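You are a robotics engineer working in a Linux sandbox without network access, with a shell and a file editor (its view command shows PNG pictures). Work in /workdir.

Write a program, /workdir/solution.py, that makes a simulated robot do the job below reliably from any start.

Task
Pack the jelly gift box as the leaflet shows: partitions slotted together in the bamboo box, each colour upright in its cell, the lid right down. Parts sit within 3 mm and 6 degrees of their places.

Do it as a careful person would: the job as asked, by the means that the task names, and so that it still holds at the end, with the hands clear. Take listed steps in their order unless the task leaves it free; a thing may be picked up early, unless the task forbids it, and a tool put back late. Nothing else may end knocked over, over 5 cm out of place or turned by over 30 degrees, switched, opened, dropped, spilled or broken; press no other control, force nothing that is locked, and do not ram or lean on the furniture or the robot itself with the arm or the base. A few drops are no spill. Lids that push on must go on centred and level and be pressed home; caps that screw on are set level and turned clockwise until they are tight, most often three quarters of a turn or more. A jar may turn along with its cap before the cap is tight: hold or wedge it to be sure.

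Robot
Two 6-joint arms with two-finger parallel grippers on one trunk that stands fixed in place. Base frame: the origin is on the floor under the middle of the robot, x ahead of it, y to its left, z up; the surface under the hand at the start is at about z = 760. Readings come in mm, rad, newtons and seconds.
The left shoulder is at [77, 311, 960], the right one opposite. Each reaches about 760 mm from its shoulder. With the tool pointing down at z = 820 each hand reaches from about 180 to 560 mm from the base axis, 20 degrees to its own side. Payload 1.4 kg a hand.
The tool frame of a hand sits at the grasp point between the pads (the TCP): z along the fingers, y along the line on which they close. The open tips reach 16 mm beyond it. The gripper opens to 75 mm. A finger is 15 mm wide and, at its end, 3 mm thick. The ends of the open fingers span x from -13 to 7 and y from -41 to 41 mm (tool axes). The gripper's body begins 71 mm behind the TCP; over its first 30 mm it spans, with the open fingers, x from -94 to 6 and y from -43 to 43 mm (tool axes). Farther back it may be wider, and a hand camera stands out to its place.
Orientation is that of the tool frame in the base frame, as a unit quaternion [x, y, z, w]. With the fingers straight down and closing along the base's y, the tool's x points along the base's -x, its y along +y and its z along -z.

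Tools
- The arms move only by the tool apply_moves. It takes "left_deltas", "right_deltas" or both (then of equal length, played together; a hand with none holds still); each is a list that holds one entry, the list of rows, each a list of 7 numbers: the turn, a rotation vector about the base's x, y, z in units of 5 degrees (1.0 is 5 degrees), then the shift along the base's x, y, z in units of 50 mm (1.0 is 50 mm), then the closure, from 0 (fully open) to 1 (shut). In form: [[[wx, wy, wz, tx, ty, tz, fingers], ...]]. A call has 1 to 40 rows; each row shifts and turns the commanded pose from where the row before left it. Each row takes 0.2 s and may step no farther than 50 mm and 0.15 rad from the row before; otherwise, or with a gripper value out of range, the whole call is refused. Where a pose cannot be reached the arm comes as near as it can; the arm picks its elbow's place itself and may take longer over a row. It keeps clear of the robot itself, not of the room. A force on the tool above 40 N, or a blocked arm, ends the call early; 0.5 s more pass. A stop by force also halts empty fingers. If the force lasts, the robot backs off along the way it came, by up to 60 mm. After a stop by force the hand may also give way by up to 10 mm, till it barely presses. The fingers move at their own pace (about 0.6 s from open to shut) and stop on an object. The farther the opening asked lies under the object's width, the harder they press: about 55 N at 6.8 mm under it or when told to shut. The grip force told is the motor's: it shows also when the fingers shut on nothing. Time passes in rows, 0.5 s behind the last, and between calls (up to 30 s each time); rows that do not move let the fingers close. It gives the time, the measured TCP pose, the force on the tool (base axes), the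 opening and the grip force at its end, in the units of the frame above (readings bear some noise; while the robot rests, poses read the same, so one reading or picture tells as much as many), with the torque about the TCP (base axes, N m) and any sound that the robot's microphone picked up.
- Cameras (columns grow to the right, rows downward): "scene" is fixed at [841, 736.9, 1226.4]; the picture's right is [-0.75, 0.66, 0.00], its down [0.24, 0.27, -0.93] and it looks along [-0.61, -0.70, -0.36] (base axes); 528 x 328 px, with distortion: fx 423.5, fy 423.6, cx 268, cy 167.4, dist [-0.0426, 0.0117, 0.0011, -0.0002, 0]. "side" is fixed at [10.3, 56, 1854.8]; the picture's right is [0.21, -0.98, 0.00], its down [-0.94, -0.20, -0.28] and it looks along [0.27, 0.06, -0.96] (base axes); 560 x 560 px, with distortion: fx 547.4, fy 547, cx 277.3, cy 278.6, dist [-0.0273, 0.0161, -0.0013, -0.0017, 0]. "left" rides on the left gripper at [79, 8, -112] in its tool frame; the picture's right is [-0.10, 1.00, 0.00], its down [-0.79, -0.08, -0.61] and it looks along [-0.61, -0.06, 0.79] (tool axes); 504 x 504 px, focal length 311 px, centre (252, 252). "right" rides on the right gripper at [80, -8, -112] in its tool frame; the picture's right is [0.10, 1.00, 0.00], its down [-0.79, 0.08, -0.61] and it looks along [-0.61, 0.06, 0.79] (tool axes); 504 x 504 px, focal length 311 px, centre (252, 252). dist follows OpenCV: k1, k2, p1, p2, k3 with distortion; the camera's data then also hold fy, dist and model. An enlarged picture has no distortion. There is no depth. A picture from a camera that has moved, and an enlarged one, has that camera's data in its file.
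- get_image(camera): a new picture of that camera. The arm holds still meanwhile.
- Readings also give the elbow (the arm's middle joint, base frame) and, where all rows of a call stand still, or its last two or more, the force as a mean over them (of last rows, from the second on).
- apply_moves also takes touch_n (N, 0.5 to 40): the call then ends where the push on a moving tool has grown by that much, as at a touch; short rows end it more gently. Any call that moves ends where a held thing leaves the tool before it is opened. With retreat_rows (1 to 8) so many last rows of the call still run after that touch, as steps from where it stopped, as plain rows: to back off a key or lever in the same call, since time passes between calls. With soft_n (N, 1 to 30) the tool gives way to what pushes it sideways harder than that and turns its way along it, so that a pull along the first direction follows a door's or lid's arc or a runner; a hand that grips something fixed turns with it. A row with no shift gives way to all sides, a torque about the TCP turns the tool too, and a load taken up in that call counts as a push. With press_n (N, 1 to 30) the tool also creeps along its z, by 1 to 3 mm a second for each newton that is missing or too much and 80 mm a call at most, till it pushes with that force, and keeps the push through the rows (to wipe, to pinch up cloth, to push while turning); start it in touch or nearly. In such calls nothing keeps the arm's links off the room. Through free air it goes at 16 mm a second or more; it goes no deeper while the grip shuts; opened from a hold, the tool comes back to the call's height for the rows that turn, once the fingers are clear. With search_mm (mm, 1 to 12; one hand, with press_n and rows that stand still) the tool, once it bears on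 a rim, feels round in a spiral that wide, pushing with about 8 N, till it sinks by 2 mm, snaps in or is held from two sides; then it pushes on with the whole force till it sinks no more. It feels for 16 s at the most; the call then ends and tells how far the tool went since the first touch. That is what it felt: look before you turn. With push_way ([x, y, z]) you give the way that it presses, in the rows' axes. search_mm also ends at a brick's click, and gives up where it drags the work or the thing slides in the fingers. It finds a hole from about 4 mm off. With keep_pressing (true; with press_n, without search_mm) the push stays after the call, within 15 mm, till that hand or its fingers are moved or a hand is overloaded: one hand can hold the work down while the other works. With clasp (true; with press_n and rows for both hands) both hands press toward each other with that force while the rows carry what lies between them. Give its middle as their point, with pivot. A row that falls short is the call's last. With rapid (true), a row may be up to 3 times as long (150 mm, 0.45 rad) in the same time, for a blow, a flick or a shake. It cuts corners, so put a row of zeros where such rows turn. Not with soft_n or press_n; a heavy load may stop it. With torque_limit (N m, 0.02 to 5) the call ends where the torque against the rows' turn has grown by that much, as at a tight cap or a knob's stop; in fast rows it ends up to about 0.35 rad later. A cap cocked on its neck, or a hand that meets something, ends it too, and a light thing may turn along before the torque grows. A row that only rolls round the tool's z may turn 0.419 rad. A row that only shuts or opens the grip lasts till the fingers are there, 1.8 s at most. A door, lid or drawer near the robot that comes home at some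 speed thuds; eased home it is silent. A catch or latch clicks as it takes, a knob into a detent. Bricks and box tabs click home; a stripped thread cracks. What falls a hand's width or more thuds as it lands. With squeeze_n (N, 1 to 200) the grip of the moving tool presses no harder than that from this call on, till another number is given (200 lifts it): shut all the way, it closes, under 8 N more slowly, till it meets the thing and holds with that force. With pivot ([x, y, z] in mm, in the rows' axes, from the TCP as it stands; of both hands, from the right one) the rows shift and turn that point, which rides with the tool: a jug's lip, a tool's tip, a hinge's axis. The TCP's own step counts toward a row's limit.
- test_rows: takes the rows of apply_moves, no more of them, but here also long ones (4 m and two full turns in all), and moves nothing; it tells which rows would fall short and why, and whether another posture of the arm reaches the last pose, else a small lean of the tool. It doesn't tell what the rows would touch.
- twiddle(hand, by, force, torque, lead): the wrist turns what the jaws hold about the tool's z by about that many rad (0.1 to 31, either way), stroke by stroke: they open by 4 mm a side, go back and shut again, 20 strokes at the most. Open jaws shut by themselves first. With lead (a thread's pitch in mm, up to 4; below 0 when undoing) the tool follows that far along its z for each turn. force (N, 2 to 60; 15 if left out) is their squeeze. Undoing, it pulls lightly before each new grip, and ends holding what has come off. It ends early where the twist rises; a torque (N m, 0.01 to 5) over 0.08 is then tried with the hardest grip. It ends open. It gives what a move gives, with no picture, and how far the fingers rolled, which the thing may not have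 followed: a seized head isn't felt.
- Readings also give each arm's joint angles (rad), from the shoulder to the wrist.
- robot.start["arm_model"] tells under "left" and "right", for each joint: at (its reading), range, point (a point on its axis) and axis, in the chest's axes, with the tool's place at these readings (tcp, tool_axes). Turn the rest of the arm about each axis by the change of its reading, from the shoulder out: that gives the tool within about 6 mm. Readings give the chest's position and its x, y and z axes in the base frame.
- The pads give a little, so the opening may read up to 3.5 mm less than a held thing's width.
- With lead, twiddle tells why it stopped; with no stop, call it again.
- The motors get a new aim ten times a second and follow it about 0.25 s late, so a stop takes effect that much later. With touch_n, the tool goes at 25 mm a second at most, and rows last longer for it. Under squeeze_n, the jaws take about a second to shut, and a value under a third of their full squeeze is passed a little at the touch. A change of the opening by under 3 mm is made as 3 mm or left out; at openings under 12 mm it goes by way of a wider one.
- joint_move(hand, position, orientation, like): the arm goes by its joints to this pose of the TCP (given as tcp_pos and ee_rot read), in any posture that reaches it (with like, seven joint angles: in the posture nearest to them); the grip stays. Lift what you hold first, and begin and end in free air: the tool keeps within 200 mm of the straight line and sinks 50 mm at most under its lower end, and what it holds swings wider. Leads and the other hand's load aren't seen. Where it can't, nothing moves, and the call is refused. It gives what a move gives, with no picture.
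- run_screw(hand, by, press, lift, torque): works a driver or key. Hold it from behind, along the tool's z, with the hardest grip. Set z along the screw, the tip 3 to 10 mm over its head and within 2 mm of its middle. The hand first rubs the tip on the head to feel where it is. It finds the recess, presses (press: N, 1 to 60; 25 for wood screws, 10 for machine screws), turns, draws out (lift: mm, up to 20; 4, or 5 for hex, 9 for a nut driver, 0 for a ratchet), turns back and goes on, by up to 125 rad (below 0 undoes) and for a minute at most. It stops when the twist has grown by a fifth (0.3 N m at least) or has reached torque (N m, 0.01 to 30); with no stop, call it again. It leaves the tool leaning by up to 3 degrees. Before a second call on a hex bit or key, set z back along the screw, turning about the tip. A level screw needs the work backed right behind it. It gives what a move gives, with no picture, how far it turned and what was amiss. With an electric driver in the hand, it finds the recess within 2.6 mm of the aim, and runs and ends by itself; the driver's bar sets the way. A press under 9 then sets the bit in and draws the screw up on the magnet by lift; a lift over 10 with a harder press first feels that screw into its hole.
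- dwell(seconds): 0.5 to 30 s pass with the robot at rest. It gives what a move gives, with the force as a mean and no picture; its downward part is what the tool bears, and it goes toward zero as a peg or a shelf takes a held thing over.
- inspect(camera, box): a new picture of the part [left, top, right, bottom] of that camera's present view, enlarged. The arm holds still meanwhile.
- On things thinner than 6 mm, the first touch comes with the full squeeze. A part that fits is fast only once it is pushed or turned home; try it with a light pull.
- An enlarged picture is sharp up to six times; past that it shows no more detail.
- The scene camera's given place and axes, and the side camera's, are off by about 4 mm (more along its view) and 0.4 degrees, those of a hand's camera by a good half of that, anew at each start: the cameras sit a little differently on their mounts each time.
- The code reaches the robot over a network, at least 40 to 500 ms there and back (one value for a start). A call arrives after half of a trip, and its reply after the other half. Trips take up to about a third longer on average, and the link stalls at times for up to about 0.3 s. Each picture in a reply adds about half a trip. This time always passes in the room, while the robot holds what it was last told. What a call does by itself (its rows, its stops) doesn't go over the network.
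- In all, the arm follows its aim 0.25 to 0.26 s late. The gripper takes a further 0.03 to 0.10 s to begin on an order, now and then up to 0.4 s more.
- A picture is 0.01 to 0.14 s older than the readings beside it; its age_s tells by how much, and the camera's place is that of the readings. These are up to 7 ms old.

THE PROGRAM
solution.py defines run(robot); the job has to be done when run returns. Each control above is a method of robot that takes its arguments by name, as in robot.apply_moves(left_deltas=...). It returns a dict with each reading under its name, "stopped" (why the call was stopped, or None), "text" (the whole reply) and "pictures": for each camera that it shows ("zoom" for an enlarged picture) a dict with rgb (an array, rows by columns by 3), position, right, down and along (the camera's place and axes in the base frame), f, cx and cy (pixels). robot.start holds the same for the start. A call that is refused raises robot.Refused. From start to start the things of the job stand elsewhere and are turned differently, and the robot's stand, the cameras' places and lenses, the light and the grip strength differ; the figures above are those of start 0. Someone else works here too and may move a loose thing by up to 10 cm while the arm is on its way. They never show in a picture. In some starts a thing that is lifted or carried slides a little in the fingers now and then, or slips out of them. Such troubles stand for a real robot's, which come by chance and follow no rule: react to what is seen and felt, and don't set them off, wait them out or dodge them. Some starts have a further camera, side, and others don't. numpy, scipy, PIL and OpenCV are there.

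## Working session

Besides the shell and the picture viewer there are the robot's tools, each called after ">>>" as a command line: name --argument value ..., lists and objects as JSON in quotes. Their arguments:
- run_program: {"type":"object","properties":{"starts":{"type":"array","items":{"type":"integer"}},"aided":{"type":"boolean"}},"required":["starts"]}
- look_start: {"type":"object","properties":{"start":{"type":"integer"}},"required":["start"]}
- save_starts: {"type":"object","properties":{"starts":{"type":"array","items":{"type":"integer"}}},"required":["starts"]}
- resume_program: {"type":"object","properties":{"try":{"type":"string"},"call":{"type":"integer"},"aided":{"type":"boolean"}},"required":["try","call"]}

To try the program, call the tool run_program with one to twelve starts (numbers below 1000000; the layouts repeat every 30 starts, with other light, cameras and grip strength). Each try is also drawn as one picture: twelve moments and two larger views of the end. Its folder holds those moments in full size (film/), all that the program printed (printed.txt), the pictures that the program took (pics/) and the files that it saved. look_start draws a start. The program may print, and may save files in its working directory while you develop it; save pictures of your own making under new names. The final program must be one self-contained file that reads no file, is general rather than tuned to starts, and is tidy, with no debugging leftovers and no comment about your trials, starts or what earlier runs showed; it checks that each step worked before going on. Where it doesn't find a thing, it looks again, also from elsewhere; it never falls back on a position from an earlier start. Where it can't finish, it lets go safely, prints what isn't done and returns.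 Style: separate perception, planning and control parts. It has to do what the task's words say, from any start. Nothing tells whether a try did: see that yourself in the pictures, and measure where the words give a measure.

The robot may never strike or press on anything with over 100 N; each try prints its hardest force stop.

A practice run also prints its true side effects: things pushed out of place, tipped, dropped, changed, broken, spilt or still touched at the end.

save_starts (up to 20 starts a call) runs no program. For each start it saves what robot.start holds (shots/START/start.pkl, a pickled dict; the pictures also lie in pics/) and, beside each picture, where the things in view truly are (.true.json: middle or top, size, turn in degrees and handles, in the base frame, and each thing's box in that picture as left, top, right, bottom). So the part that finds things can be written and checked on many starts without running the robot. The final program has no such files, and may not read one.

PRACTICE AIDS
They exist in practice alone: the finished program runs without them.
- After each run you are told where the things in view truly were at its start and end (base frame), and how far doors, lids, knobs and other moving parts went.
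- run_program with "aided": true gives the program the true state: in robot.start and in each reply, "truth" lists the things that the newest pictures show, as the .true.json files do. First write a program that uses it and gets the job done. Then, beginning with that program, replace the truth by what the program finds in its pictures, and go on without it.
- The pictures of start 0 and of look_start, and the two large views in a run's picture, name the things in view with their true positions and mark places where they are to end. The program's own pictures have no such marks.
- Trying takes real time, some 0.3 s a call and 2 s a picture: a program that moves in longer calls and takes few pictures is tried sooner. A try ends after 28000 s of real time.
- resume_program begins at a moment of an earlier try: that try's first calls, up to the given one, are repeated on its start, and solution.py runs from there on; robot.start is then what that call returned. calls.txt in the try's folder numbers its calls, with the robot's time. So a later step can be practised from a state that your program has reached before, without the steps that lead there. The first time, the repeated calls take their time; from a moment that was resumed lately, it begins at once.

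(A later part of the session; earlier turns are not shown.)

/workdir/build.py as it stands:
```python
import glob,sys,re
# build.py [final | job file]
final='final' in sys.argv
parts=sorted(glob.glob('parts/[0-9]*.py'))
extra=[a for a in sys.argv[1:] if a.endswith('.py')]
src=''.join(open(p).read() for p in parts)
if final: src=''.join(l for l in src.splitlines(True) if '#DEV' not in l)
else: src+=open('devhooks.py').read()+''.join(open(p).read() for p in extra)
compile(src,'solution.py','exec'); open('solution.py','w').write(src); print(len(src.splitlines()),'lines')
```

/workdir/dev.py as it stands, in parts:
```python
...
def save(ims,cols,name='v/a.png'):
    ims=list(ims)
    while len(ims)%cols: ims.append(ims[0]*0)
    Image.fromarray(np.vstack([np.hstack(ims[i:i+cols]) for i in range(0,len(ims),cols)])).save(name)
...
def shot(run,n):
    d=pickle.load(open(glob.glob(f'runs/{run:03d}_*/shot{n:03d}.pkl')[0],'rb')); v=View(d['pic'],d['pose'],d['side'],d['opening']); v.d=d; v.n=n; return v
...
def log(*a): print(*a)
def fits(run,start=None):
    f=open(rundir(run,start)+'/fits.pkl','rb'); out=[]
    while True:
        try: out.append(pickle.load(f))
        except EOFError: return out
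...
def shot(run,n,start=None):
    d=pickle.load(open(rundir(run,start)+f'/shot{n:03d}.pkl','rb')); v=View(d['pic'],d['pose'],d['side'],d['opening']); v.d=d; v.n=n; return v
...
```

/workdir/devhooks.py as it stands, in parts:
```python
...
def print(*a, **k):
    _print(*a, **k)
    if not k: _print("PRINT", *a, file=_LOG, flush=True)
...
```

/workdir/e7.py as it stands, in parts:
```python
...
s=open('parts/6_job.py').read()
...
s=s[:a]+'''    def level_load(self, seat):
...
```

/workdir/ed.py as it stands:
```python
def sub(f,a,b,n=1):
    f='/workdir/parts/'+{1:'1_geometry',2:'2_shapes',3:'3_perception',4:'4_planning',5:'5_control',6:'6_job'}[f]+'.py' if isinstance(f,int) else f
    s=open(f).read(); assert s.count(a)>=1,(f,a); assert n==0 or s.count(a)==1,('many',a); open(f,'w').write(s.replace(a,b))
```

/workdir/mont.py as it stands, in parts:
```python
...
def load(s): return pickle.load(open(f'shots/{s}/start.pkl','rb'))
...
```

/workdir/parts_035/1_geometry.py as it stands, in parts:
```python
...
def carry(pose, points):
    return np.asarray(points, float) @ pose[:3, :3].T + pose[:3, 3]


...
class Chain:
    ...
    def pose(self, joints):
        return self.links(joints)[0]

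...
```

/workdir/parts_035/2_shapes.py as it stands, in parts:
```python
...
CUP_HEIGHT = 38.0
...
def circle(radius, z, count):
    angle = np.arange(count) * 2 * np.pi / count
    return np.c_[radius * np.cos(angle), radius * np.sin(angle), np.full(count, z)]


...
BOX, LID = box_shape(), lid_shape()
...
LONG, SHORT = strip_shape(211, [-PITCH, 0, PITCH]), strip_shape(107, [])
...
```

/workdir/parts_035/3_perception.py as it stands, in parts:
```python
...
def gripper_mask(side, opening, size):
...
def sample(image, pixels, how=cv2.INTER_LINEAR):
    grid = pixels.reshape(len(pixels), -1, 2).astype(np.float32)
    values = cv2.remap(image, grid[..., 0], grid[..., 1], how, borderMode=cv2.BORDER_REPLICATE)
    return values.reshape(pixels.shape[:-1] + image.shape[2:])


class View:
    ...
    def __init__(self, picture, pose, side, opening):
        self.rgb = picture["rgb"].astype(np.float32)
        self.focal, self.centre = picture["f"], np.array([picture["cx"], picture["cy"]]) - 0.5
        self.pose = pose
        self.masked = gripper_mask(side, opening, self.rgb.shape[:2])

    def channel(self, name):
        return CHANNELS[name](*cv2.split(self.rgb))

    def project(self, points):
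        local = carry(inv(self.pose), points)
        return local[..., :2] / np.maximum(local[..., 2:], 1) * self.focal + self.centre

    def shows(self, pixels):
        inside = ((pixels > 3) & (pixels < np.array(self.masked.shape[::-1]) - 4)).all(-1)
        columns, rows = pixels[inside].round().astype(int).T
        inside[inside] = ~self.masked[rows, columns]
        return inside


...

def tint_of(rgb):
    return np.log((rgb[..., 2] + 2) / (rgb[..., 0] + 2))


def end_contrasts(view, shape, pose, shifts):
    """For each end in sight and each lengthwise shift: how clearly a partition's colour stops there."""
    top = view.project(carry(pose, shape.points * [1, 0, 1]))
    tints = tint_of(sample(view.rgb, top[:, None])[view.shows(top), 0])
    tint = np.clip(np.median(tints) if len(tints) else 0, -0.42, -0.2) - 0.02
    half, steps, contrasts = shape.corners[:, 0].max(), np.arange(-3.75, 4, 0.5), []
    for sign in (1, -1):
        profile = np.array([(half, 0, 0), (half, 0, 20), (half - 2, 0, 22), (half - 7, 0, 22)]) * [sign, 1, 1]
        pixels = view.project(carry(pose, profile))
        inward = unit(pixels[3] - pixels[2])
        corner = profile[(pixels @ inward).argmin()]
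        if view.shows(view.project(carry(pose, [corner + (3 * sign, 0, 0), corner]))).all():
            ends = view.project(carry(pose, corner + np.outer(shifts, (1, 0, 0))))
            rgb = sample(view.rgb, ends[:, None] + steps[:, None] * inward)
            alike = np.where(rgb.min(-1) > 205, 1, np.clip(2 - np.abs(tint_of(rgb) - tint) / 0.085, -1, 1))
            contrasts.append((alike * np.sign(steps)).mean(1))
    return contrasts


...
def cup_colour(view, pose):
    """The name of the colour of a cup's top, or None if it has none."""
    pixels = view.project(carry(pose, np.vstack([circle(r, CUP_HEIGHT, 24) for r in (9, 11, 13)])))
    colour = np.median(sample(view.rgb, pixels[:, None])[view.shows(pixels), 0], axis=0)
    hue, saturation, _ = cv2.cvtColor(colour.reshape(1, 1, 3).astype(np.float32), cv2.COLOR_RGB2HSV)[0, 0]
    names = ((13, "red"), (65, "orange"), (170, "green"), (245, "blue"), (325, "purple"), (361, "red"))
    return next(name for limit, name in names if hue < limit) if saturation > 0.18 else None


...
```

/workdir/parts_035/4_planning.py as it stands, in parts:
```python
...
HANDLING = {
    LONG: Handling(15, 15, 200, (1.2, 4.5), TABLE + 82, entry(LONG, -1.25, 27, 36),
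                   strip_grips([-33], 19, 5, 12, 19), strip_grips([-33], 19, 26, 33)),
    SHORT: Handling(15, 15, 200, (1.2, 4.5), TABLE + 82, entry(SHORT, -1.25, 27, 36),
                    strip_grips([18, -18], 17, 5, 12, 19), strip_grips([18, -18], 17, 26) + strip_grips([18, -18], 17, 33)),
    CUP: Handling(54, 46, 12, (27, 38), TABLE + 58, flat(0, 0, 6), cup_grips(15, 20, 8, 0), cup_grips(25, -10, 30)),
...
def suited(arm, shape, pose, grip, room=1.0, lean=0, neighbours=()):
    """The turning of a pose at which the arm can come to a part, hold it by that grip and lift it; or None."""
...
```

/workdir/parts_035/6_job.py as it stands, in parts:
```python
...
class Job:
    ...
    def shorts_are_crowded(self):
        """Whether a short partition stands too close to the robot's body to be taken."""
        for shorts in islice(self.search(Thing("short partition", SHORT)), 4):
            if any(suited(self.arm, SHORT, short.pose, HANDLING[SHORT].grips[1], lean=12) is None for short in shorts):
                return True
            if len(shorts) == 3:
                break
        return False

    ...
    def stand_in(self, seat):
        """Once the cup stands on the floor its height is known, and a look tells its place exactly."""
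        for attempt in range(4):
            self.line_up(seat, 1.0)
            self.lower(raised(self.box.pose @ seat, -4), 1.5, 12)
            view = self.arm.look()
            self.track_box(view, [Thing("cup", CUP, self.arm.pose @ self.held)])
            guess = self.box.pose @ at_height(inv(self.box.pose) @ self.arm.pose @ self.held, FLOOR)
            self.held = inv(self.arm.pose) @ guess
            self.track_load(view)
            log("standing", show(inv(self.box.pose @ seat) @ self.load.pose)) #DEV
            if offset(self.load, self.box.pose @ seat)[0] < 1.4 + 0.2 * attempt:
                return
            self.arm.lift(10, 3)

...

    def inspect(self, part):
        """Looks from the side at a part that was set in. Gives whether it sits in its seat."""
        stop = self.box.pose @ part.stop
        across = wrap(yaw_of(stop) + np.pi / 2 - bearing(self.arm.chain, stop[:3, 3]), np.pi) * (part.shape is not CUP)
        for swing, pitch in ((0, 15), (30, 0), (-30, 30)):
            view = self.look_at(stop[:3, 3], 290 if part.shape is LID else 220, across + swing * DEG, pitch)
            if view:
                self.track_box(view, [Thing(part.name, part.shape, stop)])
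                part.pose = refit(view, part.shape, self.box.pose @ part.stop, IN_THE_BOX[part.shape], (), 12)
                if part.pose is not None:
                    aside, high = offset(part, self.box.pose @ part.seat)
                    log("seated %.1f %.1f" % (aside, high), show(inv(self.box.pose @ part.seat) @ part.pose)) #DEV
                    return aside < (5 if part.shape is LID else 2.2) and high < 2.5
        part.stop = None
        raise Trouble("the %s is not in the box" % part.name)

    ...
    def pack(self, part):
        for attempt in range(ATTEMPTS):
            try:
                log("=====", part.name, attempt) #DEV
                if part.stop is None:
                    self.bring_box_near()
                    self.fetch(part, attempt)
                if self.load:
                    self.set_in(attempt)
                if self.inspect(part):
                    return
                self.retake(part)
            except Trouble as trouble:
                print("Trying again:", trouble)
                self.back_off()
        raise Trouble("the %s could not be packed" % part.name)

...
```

```bash
cd /workdir && cat > u8.py <<'E'
from dev import *
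P=pickle.load(open('/tmp/prof.pkl','rb'))
sh=np.linspace(-6,6,61); steps=np.arange(-3.75,4,.5)
def new(p,g,mid=-.15,w=.1,sat=205,br=None):
    t=tint_of(p)-np.log(g[2]/g[0])
    a=np.clip(2-np.abs(t-mid)/w,-1,1)
    a=np.where(p.min(-1)>sat,1,a)
    if br: a=np.maximum(a,np.clip((p[...,2]/g[2]-br)/.3,-1,1))
    return (a*np.sign(steps)).mean(1)
def ev(name,f):
    print(name)
    for kind in('far','near','held'):
        H=[];L=[];Dd=[];bad={}
        for run,st,n,k,pr,g,c in P:
            if k!=kind or not pr: continue
            C=f(pr,g,c); s=sum(C)-0.02*(sh/3)**2; b=s.argmax()
            H+= [x[b] for x in C]; L.append(sh[b])
            if min(x[b] for x in C)<.35 or abs(sh[b])>1.5: bad[st]=bad.get(st,0)+1
            if len(C)==2: Dd.append(sh[(C[0]-0.02*(sh/3)**2).argmax()]-sh[(C[1]-0.02*(sh/3)**2).argmax()])
        print('  ',kind,len(L),'H',np.percentile(H,[1,5,25,50]),'L',np.percentile(L,[1,5,50,95,99]),'D',np.percentile(Dd,[5,25,50,75,95]) if Dd else '',bad)
if __name__=='__main__':
    ev('old',lambda pr,g,c:c)
    for mid,w,sat,br in((-.15,.1,205,None),(-.15,.11,205,None),(-.17,.11,190,None),(-.15,.1,185,None),(-.17,.11,205,4.0),(-.17,.12,205,4.0)):
        ev((mid,w,sat,br),lambda pr,g,c:[new(p,g,mid,w,sat,br) for p in pr])
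E
python u8.py
```

```text
old
   far 378 H [0.   0.34 0.69 0.82] L [-0.25  0.    0.    0.    0.25] D [-0.8  0.4  1.   1.6  2.6] {2: 2, 11: 1, 33: 1, 32: 1, 36: 2, 41: 1, 44: 8, 48: 16}
   near 124 H [0.1  0.21 0.6  0.86] L [-0.2  -0.17  0.    0.17  0.2 ] D [-4.69 -2.25 -1.4  -1.    1.2 ] {10: 1, 11: 2, 14: 1, 18: 1, 15: 4, 17: 1, 35: 1, 2: 1, 42: 2, 36: 1, 38: 1, 40: 1, 41: 1, 43: 1, 44: 1, 45: 3, 47: 2, 48: 2}
   held 454 H [0.39 0.61 0.88 0.93] L [0.   0.   0.   0.   0.29] D  {44: 4, 48: 1}
(-0.15, 0.1, 205, None)
   far 378 H [0.   0.61 0.76 0.81] L [-1.05 -0.4   0.    0.23  0.8 ] D [-0.6  0.2  1.   1.2  1.8] {2: 2, 11: 1, 33: 1, 32: 1, 41: 1, 44: 3}
   near 124 H [0.02 0.18 0.79 0.84] L [-0.4  -0.4  -0.2   0.37  0.75] D [-4.27 -2.   -0.6   0.    2.18] {11: 2, 14: 1, 18: 1, 15: 2, 17: 1, 35: 1, 2: 1, 34: 1, 32: 1, 42: 1, 36: 1, 38: 1, 39: 1, 41: 1, 43: 1, 44: 1, 47: 1, 48: 1}
   held 454 H [0.47 0.71 0.87 0.92] L [-1.27 -0.2   0.    0.2   0.29] D  {44: 4, 48: 1}
(-0.15, 0.11, 205, None)
   far 378 H [0.   0.57 0.69 0.75] L [-1.05 -0.4   0.    0.23  0.8 ] D [-0.2  0.6  1.1  1.4  2. ] {2: 2, 11: 1, 33: 1, 32: 1, 41: 1, 44: 2}
   near 124 H [0.01 0.18 0.7  0.75] L [-0.55 -0.4  -0.2   0.2   0.75] D [-4.18 -1.8  -0.4   0.    1.58] {11: 2, 14: 1, 18: 1, 17: 1, 35: 1, 15: 1, 2: 1, 34: 1, 32: 1, 42: 1, 36: 1, 38: 1, 39: 1, 41: 1, 43: 1, 44: 1, 47: 1, 48: 1}
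   held 454 H [0.41 0.71 0.84 0.91] L [-2.66 -0.4   0.    0.    0.2 ] D  {15: 1, 44: 4, 48: 1}
(-0.17, 0.11, 190, None)
   far 378 H [0.01 0.66 0.76 0.81] L [-1.  -0.4  0.   0.4  1. ] D [-0.6  0.2  0.8  1.2  1.8] {2: 2, 11: 1, 33: 1, 32: 1, 41: 1, 44: 2}
   near 124 H [0.05 0.24 0.76 0.81] L [-0.4 -0.4 -0.2  0.2  0.6] D [-3.4  -1.85 -0.6   0.    2.38] {11: 2, 14: 1, 15: 2, 17: 1, 35: 1, 2: 1, 34: 1, 32: 1, 42: 1, 36: 1, 38: 1, 39: 1, 41: 1, 43: 1, 44: 1, 47: 1, 48: 1}
   held 454 H [0.35 0.68 0.84 0.9 ] L [-2.66 -0.4   0.    0.    0.2 ] D  {15: 4, 44: 5, 48: 1}
(-0.15, 0.1, 185, None)
   far 378 H [0.   0.68 0.78 0.83] L [-0.85 -0.6   0.    0.4   0.85] D [-0.4  0.2  0.8  1.2  1.6] {2: 2, 11: 1, 33: 1, 32: 1, 36: 1, 41: 1, 44: 2, 48: 1}
   near 124 H [0.04 0.22 0.79 0.84] L [-0.4  -0.4  -0.2   0.4   4.19] D [-3.2  -1.8  -0.6   0.    2.07] {11: 2, 14: 1, 15: 2, 17: 1, 35: 1, 2: 1, 34: 1, 32: 1, 42: 1, 36: 1, 38: 1, 39: 1, 41: 1, 43: 1, 44: 1, 47: 1}
   held 454 H [0.47 0.71 0.87 0.92] L [-1.27 -0.2   0.    0.2   0.29] D  {44: 4, 48: 1}
(-0.17, 0.11, 205, 4.0)
   far 378 H [0.   0.67 0.76 0.81] L [-1.05 -0.43  0.    0.4   1.  ] D [-0.6  0.2  0.8  1.2  1.8] {2: 2, 11: 1, 33: 1, 32: 1, 41: 1, 44: 2}
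   near 124 H [0.   0.16 0.76 0.81] L [-0.4  -0.4  -0.2   0.37  0.55] D [-3.49 -1.85 -0.5   0.    2.49] {11: 2, 14: 1, 18: 2, 15: 2, 17: 1, 35: 1, 2: 1, 34: 1, 32: 1, 42: 1, 36: 3, 38: 1, 39: 1, 41: 1, 43: 1, 44: 1, 45: 1, 47: 1, 48: 1}
   held 454 H [0.06 0.69 0.84 0.9 ] L [-3.4 -0.4  0.   0.   1. ] D  {15: 11, 44: 5, 45: 1, 48: 1}
(-0.17, 0.12, 205, 4.0)
   far 378 H [0.   0.59 0.68 0.73] L [-1.05 -0.4   0.    0.4   0.85] D [-0.4  0.4  1.   1.4  2. ] {2: 2, 11: 1, 33: 1, 32: 1, 41: 1, 44: 2}
   near 124 H [0.01 0.12 0.68 0.72] L [-0.4  -0.4  -0.2   0.2   0.55] D [-3.49 -1.45 -0.4   0.2   1.89] {11: 2, 14: 1, 18: 2, 15: 2, 17: 1, 35: 1, 2: 1, 34: 1, 32: 1, 42: 1, 36: 2, 38: 1, 39: 1, 41: 1, 43: 1, 44: 1, 45: 1, 47: 1, 48: 1}
   held 454 H [0.04 0.64 0.79 0.87] L [-2.66 -0.6   0.    0.    1.  ] D  {15: 11, 36: 1, 44: 5, 45: 1, 48: 1}
```

```bash
cd /workdir && cat > u9.py <<'E'
from u8 import *
D=pickle.load(open('/tmp/strips.pkl','rb'))
ims=[]
for (run,st,n,k,pr,g,c),d in zip(P,D):
    if not pr: continue
    C=[new(p,g,-.16,.1,195) for p in pr]; s=sum(C)-0.02*(sh/3)**2; b=s.argmax()
    if min(x[b] for x in C)<.4 or abs(sh[b])>1.3:
        print(run,st,n,d[3],k,'shift %.1f'%sh[b],['%.2f'%x[b] for x in C],['%.2f'%x[30] for x in c])
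E
python u9.py
```

```text
29 11 30 LONG near shift -0.4 ['0.06', '0.86'] ['0.28', '0.90']
29 14 30 LONG near shift -0.2 ['0.14', '0.84'] ['0.30', '0.89']
29 18 30 LONG near shift 0.2 ['0.39', '0.81'] ['0.37', '0.78']
29 2 14 SHORT far shift -0.4 ['0.00', '0.02'] ['0.00', '0.00']
31 11 28 SHORT far shift 0.0 ['0.00', '0.00'] ['0.00', '0.00']
31 11 30 LONG near shift -0.2 ['0.07', '0.86'] ['0.23', '0.91']
31 15 30 LONG near shift 0.0 ['0.35', '0.89'] ['0.31', '0.90']
31 15 59 SHORT near shift 0.0 ['0.26', '0.88'] ['0.16', '0.89']
31 17 30 LONG near shift -0.4 ['0.26', '0.87'] ['0.11', '0.92']
31 35 29 LONG near shift 0.0 ['0.16', '0.86'] ['0.23', '0.89']
32 15 30 LONG near shift 0.0 ['0.23', '0.88'] ['0.21', '0.90']
32 2 14 SHORT far shift -3.0 ['0.00', '0.13'] ['0.00', '0.00']
32 2 16 LONG near shift -0.2 ['0.15', '0.85'] ['0.20', '0.89']
32 33 14 SHORT far shift 0.0 ['0.27', '0.00'] ['0.22', '0.00']
32 34 30 LONG near shift 0.0 ['0.31', '0.85'] ['0.50', '0.90']
34 32 14 SHORT far shift -0.6 ['0.00', '0.26'] ['0.00', '0.42']
34 32 16 LONG near shift -0.2 ['0.27', '0.87'] ['0.33', '0.89']
34 42 30 LONG near shift -0.2 ['0.90', '0.00'] ['0.99', '0.00']
35 36 15 SHORT far shift 1.6 ['0.82'] ['0.64']
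35 36 33 LONG near shift -0.2 ['0.23', '0.82'] ['0.15', '0.87']
35 36 46 SHORT near shift 0.0 ['0.36', '0.87'] ['0.37', '0.89']
35 38 30 LONG near shift -0.2 ['0.28', '0.89'] ['0.18', '0.92']
35 39 30 LONG near shift 0.0 ['0.21', '0.89'] ['0.37', '0.93']
35 40 39 SHORT near shift 0.0 ['0.39', '0.89'] ['0.34', '0.91']
35 41 14 SHORT far shift 0.0 ['0.00', '0.00'] ['0.00', '0.00']
35 41 30 LONG near shift -0.4 ['0.03', '0.85'] ['0.10', '0.86']
35 43 16 LONG near shift -0.2 ['0.07', '0.88'] ['0.17', '0.91']
35 44 14 SHORT far shift -1.0 ['0.48', '0.34'] ['0.61', '0.16']
35 44 15 SHORT far shift -1.8 ['0.89', '0.38'] ['0.17', '0.04']
35 44 15 SHORT far shift -2.0 ['0.86', '0.66'] ['0.21', '0.01']
35 44 33 LONG near shift 0.4 ['0.16', '0.87'] ['-0.42', '0.77']
35 44 36 LONG held shift -3.4 ['0.83'] ['0.28']
35 44 37 LONG held shift -3.6 ['0.94'] ['0.33']
35 44 38 LONG held shift -3.6 ['0.82'] ['0.30']
35 44 39 LONG held shift -3.4 ['0.84'] ['0.42']
35 44 48 SHORT far shift -0.4 ['0.87', '0.39'] ['0.48', '0.39']
35 45 45 SHORT near shift -0.4 ['0.40', '0.79'] ['0.16', '0.87']
35 47 30 LONG near shift 5.4 ['0.86'] ['0.00']
35 48 35 LONG near shift 0.4 ['0.29', '0.87'] ['0.75', '0.33']
35 48 39 LONG held shift -2.0 ['0.83'] ['0.45']
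```

```bash
cd /workdir && cat > u10.py <<'E'
from dev import *
R=[]
for run in (29,31,32,34,35):
  for d in sorted(glob.glob(f'runs/{run:03d}_start*')):
    st=int(d.split('start')[1]); last=None
    F=[f for f in fits(run,st) if f[1]=='CUP' and f[4]>.65 and f[5]>=40]
    for f in F[::3]:
        if f[0]!=last: v=shot(run,f[0],st); last=f[0]; g=v.rgb[400:480,150:350].mean((0,1))
        pixels = v.project(carry(f[2], np.vstack([circle(r, CUP_HEIGHT, 24) for r in (9, 11, 13)])))
        c = np.median(sample(v.rgb, pixels[:, None])[v.shows(pixels), 0], axis=0)
        o=[]
        for cc in (c,c/g*g.mean(),c/g*g.mean()*[1.05,1.01,.94]):
            o+=list(cv2.cvtColor(cc.reshape(1, 1, 3).astype(np.float32), cv2.COLOR_RGB2HSV)[0, 0][:2])
        R.append([st,f[0]]+o+list(g))
R=np.array(R); np.save('/tmp/hues.npy',R); print(len(R))
for k,nm in ((2,'raw'),(4,'grey'),(6,'mean')):
    h=(R[:,k]+20)%360-20; print(nm)
    for a,b,n in ((-20,13,'red'),(13,65,'orange'),(65,170,'green'),(170,245,'blue'),(245,340,'purple')):
        m=(h>=a)&(h<b)&(R[:,k+1]>.18)
        print('  ',n,m.sum(),np.percentile(h[m],[0,1,50,99,100]),'sat',np.percentile(R[m,k+1],[0,1,50]))
    print('  none',(R[:,k+1]<=.18).sum())
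print('grey',np.percentile(R[:,8:],[0,5,50,95,100],axis=0))
E
python u10.py
```

```text
1146
raw
   red 283 [ 1.28  1.61  3.68 10.79 12.81] sat [0.19 0.19 0.71]
   orange 211 [13.   18.76 27.07 55.07 59.37] sat [0.18 0.19 0.7 ]
   green 231 [ 95.71 100.37 113.63 122.49 123.3 ] sat [0.18 0.21 0.53]
   blue 159 [193.48 197.13 214.55 220.4  220.93] sat [0.19 0.22 0.54]
   purple 227 [266.48 267.97 278.04 299.99 314.29] sat [0.18 0.2  0.46]
  none 35
grey
   red 272 [-13.43  -4.68   1.81   3.5    4.1 ] sat [0.19 0.25 0.67]
   orange 194 [18.3  18.62 27.85 52.83 59.73] sat [0.18 0.19 0.68]
   green 230 [ 69.03 115.85 121.18 134.98 148.08] sat [0.18 0.24 0.5 ]
   blue 170 [197.6  198.66 216.17 220.31 221.54] sat [0.18 0.2  0.58]
   purple 238 [248.86 257.74 268.08 279.06 281.59] sat [0.18 0.19 0.49]
  none 42
mean
   red 276 [ 1.37  2.29  3.52 10.24 12.66] sat [0.19 0.23 0.71]
   orange 210 [13.63 15.37 27.15 57.01 57.89] sat [0.19 0.19 0.69]
   green 229 [ 65.76 105.23 114.98 117.24 117.68] sat [0.18 0.25 0.53]
   blue 161 [194.09 197.08 214.41 218.91 220.33] sat [0.21 0.25 0.54]
   purple 229 [269.27 270.89 276.55 304.37 307.09] sat [0.19 0.2  0.46]
  none 41
grey [[25.96 26.6  25.52]
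 [38.21 36.6  33.98]
 [52.41 49.66 45.87]
 [71.7  67.94 63.59]
 [88.08 83.78 80.77]]
```

```bash
cd /workdir && python - <<'E'
import numpy as np
np.set_printoptions(precision=2,suppress=True,linewidth=200)
R=np.load('/tmp/hues.npy')
h=R[:,4]
m=((h>35)&(h<112)|((h>222)&(h<256))|((h>282)&(h<355))|((h>4.5)&(h<20)))&(R[:,5]>.15)
print(R[m][:,:6])
m=(R[:,2]>8)&(R[:,2]<18)
print(R[m][:,:6])
E
```

```text
[[ 10.    56.    50.73   0.21  46.35   0.23]
 [ 11.    54.    52.     0.24  50.51   0.21]
 [ 11.    62.    40.8    0.27  38.16   0.25]
 [ 11.    88.    41.91   0.3   40.81   0.26]
 [ 16.    65.    34.57   0.47  35.48   0.42]
 [ 18.    93.    18.61   0.6   19.29   0.56]
 [ 18.    99.    32.12   0.42  35.59   0.36]
 [ 18.   102.    18.69   0.59  19.41   0.55]
 [  2.    61.    39.16   0.48  42.97   0.42]
 [  2.    70.    39.04   0.49  42.85   0.42]
 [  2.    88.     8.65   0.23 353.67   0.15]
 [ 11.    79.    49.98   0.24  48.16   0.21]
 [ 11.    91.    39.74   0.3   37.43   0.27]
 [ 15.   102.    21.02   0.66  19.75   0.61]
 [ 15.   108.    20.23   0.64  18.46   0.58]
 [ 15.   111.    19.83   0.66  18.3    0.6 ]
 [ 15.   114.    20.12   0.66  18.63   0.6 ]
 [ 15.   138.     7.94   0.33 349.02   0.26]
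 [ 35.    49.    37.09   0.34  47.46   0.19]
 [ 35.    85.    37.06   0.34  47.14   0.19]
 [  2.    79.    33.51   0.6   36.3    0.55]
 [  2.    94.    37.69   0.59  40.4    0.55]
 [ 33.    98.    20.82   0.63  19.85   0.58]
 [ 33.   127.    36.71   0.57  37.48   0.52]
 [ 34.    64.    31.75   0.45  35.91   0.31]
 [ 34.    81.    34.99   0.42  41.43   0.28]
 [ 34.    82.    38.95   0.43  47.51   0.29]
 [ 34.    89.    34.52   0.5   39.86   0.38]
 [ 15.   113.    21.05   0.65  19.57   0.58]
 [ 15.   116.    21.41   0.65  19.95   0.59]
 [ 15.   139.     9.03   0.3  346.57   0.22]
 [ 32.    43.    36.24   0.41  37.74   0.36]
 [ 32.    96.    19.84   0.65  19.87   0.62]
 [ 37.    86.    41.35   0.28  50.08   0.23]
 [ 37.    87.    42.96   0.25  56.12   0.18]
 [ 42.    58.    29.47   0.45  35.44   0.33]
 [ 42.    59.    38.35   0.32  52.58   0.2 ]
 [ 42.    82.    37.4    0.33  55.95   0.17]
 [ 36.    85.    42.86   0.46  44.64   0.39]
 [ 38.    55.    35.93   0.37  41.19   0.31]
 [ 38.    73.    36.26   0.36  42.14   0.29]
 [ 38.    74.    44.08   0.24  58.8    0.17]
 [ 39.    74.    50.09   0.26  52.98   0.16]
 [ 40.    73.    38.57   0.37  37.32   0.34]
 [ 43.    59.    40.74   0.38  40.05   0.3 ]
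 [ 43.    87.    36.52   0.41  35.02   0.34]
 [ 44.    62.     8.22   0.46 354.47   0.35]
 [ 47.    88.    33.65   0.69  35.32   0.66]
 [ 47.   103.    55.21   0.24  69.03   0.18]
 [ 48.    91.    46.68   0.35  59.73   0.21]
 [ 49.    65.    33.09   0.44  37.08   0.32]
 [ 49.    70.   299.95   0.11 248.86   0.19]
 [ 49.    84.   300.06   0.14 255.72   0.22]]
[[ 16.    64.     8.17   0.31 355.67   0.26]
 [  2.    88.     8.65   0.23 353.67   0.15]
 [  2.   151.    10.65   0.2  356.77   0.11]
 [  2.   154.    10.21   0.2    1.57   0.13]
 [  2.   161.    11.41   0.19 356.72   0.1 ]
 [  2.   164.     9.87   0.19 355.26   0.11]
 [ 15.   129.    12.47   0.21 334.34   0.13]
 [  2.   110.     9.05   0.22 352.7    0.14]
 [  2.   129.     9.14   0.21 357.19   0.14]
 [ 33.    52.    12.81   0.19 344.57   0.12]
 [ 15.   128.    13.     0.21 332.9    0.13]
 [ 15.   139.     9.03   0.3  346.57   0.22]
 [ 44.    62.     8.22   0.46 354.47   0.35]]
```

```bash
cd /workdir && python - <<'E'
from ed import sub
sub(3,'''        self.masked = gripper_mask(side, opening, self.rgb.shape[:2])
''','''        self.masked = gripper_mask(side, opening, self.rgb.shape[:2])
        grey = self.rgb[400:480, 150:350].mean((0, 1)) + 1      # the gripper's body shows the colour cast
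        self.balance = grey.mean() / grey
''')
sub(3,'''def tint_of(rgb):
    return np.log((rgb[..., 2] + 2) / (rgb[..., 0] + 2))


''','''def creaminess(view, rgb):
    """From -1 to 1: how like a partition's colour, which is warmer than the board's and paler than the box's."""
    red, _, blue = np.moveaxis(rgb * view.balance + 2, -1, 0)
    return np.where(rgb.min(-1) > 195, 1, np.clip(2 - 10 * np.abs(np.log(red / blue) - 0.16), -1, 1))


''')
sub(3,'''    top = view.project(carry(pose, shape.points * [1, 0, 1]))
    tints = tint_of(sample(view.rgb, top[:, None])[view.shows(top), 0])
    tint = np.clip(np.median(tints) if len(tints) else 0, -0.42, -0.2) - 0.02
''','')
sub(3,'''            alike = np.where(rgb.min(-1) > 205, 1, np.clip(2 - np.abs(tint_of(rgb) - tint) / 0.085, -1, 1))
            contrasts.append((alike * np.sign(steps)).mean(1))
''','''            contrasts.append((creaminess(view, rgb) * np.sign(steps)).mean(1))
''')
sub(3,'''[view.shows(pixels), 0], axis=0)
''','''[view.shows(pixels), 0], axis=0) * view.balance
''')
sub(3,'''((13, "red"), (65, "orange"), (170, "green"), (245, "blue"), (325, "purple"), (361, "red"))''','''((11, "red"), (85, "orange"), (172, "green"), (236, "blue"), (312, "purple"), (361, "red"))''')
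sub(6,'''            if any(suited(self.arm, SHORT, short.pose, HANDLING[SHORT].grips[1], lean=12) is None for short in shorts):
                return True
''','''            close = [short.pose for short in shorts if short.pose[0, 3] < 300]
            if any(suited(self.arm, SHORT, pose, HANDLING[SHORT].grips[1], lean=12) is None for pose in close):
                return True
''')
E
grep -n "tint_of" parts/*; grep -h "SHORT" runs/035_start*/log.txt | grep "#1[3-5] " | awk '{print $3,$4}' | tr -d '[' | awk '{print int($1/10)*10}' | sort -n | uniq -c
```

```text
      1 180
      1 200
      3 220
      1 250
      4 260
      2 270
      1 280
      4 290
      2 300
      2 310
     21 320
      6 330
      3 340
      3 350
     14 360
     14 370
      9 380
      5 390
      2 400
     26 420
     17 430
     14 470
      3 490
      5 530
```

```bash
cd /workdir && cat u3.py; python u3.py 35 | cut -c1-260 | head -60
```

```text
from dev import *
import re
D=[]
for run in map(int,sys.argv[1:]):
  for d in sorted(glob.glob(f'runs/{run:03d}_start*'),key=lambda d:int(d.split('start')[1])):
    st=int(d.split('start')[1]); o=[]
    L=open(d+'/log.txt').read()
    for sec in L.split('=====')[1:]:
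        S=re.findall(r'standing \[(.*?)\]',sec); F=re.findall(r'seated (\S+) \S+ \[(.*?)\]',sec); U=re.findall(r'line up \S+ \[(.*?)\]',sec)
        if S and F and float(F[0][0])<10:
            s=np.array(S[-1].split(),float); f=np.array(F[0][1].split(),float); u=np.array(U[-1].split(),float)
            a=(f[5]-s[5])*DEG*0
            # standing is in the turned seat's frame, seated in the seat's frame
            D.append((len(S),norm(u[:2]),norm(s[:2]),norm(f[:2]))); o.append('%d:%.1f>%.1f>%.1f'%D[-1])
    print(st,' '.join(o))
D=np.array(D); print(D.mean(0),np.percentile(D,90,axis=0),np.corrcoef(D[:,2],D[:,3])[0,1])
36 1:0.9>1.4>2.1 2:0.5>0.4>0.7 2:0.9>0.6>0.2 2:1.0>1.2>0.9 2:0.4>0.5>0.9 2:0.4>0.0>0.3 4:0.8>0.4>0.7 1:0.7>0.9>1.3
38 1:1.0>1.4>1.8 1:0.2>0.9>0.7 1:0.9>0.7>1.1 2:1.0>1.2>1.5 1:0.5>1.3>1.6 1:0.8>0.1>0.8 3:0.5>1.1>0.9 1:0.9>1.0>0.5
39 1:0.9>0.5>0.4 4:0.1>0.7>0.5 1:1.1>1.3>1.5 2:1.0>1.2>0.9 3:0.8>1.3>1.8 3:0.8>0.6>0.7 2:0.3>0.1>0.4 1:0.5>0.9>1.3
40 1:0.8>0.7>1.2 2:0.8>0.3>0.2 2:0.7>0.4>0.7 2:0.8>0.2>0.5 2:0.4>0.4>0.1 1:1.3>1.1>2.2 2:0.9>0.4>0.4 1:1.1>1.0>1.6
41 2:0.5>0.7>0.5 1:0.7>0.6>0.3 1:0.7>1.3>0.9 1:1.1>0.6>0.4 1:0.9>0.2>0.2 2:0.4>1.0>1.1 2:0.9>1.1>0.5 2:0.5>0.8>0.9
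43 1:0.4>0.2>0.4 1:0.5>0.4>0.6 1:1.1>0.9>0.9 2:0.9>0.5>0.8 1:0.6>0.8>1.1 2:0.8>1.2>1.4 1:0.7>1.3>1.6 2:0.3>0.7>0.8
44 2:0.4>1.1>0.9 2:0.5>0.9>0.4 1:0.4>0.7>1.0 1:1.0>1.1>1.1 1:0.4>1.2>1.8 2:0.3>1.3>0.9 1:0.2>1.3>1.1 2:0.3>1.5>1.6
45 1:0.9>0.2>0.6 1:1.1>1.3>2.3 1:0.9>1.3>2.4 1:0.5>0.6>1.4 2:0.9>0.6>0.5 2:0.5>0.7>0.5 1:0.4>1.3>1.2 1:0.7>0.9>1.6 2:0.4>0.4>0.6 3:0.7>0.8>1.0
46 1:0.5>1.0>0.9 1:0.8>0.9>1.3 1:0.6>0.6>0.1 1:0.4>0.0>0.7 1:0.8>0.9>0.8 1:0.4>0.2>0.9 1:0.7>0.2>0.3 2:0.8>0.7>0.3
47 2:0.9>1.3>1.7 2:0.4>0.9>1.6 2:0.9>0.6>1.3 2:0.9>1.3>1.1 1:1.3>1.1>1.3 2:0.5>0.8>1.6 3:1.0>0.9>0.8 2:0.7>0.9>1.3
48 1:1.1>0.2>0.6 2:0.4>0.3>0.6 2:0.7>0.2>0.7 1:0.4>0.7>1.3 2:0.5>0.1>0.5 2:0.3>0.4>0.5 2:0.3>0.4>0.5 2:0.8>1.1>1.1
49 2:0.7>1.6>1.3 1:0.4>0.8>0.7 1:0.1>0.4>0.5 1:0.9>0.7>0.7 1:0.7>1.1>1.2 1:0.9>0.1>0.5 1:0.9>1.0>1.6 1:0.8>1.1>2.0
[1.58 0.68 0.78 0.96] [2.   1.02 1.3  1.62] 0.6889788773833595
```

```bash
cd /workdir && python - <<'E'
from ed import sub
sub(6,'''short.pose[0, 3] < 300]''','''short.pose[0, 3] < 340]''')
sub(6,'''< 1.4 + 0.2 * attempt:''','''< 1.2 + 0.2 * attempt:''')
sub(6,'''    def inspect(self, part):''','''    def inspect(self, part, within):''')
sub(6,'''return aside < (5 if part.shape is LID else 2.2) and high < 2.5''','''return aside < (5 if part.shape is LID else within) and high < 2.5''')
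sub(6,'''if self.inspect(part):''','''if self.inspect(part, 2.2 + 0.1 * attempt):''')
E
python build.py; grep -h "lost\|slipped\|not in the hand" runs/0[23]*/log.txt | head; grep -l "not in the hand" runs/*/log.txt runs/*/printed.txt
```

```text
1633 lines
runs/017_start0/log.txt
runs/017_start0/printed.txt
```

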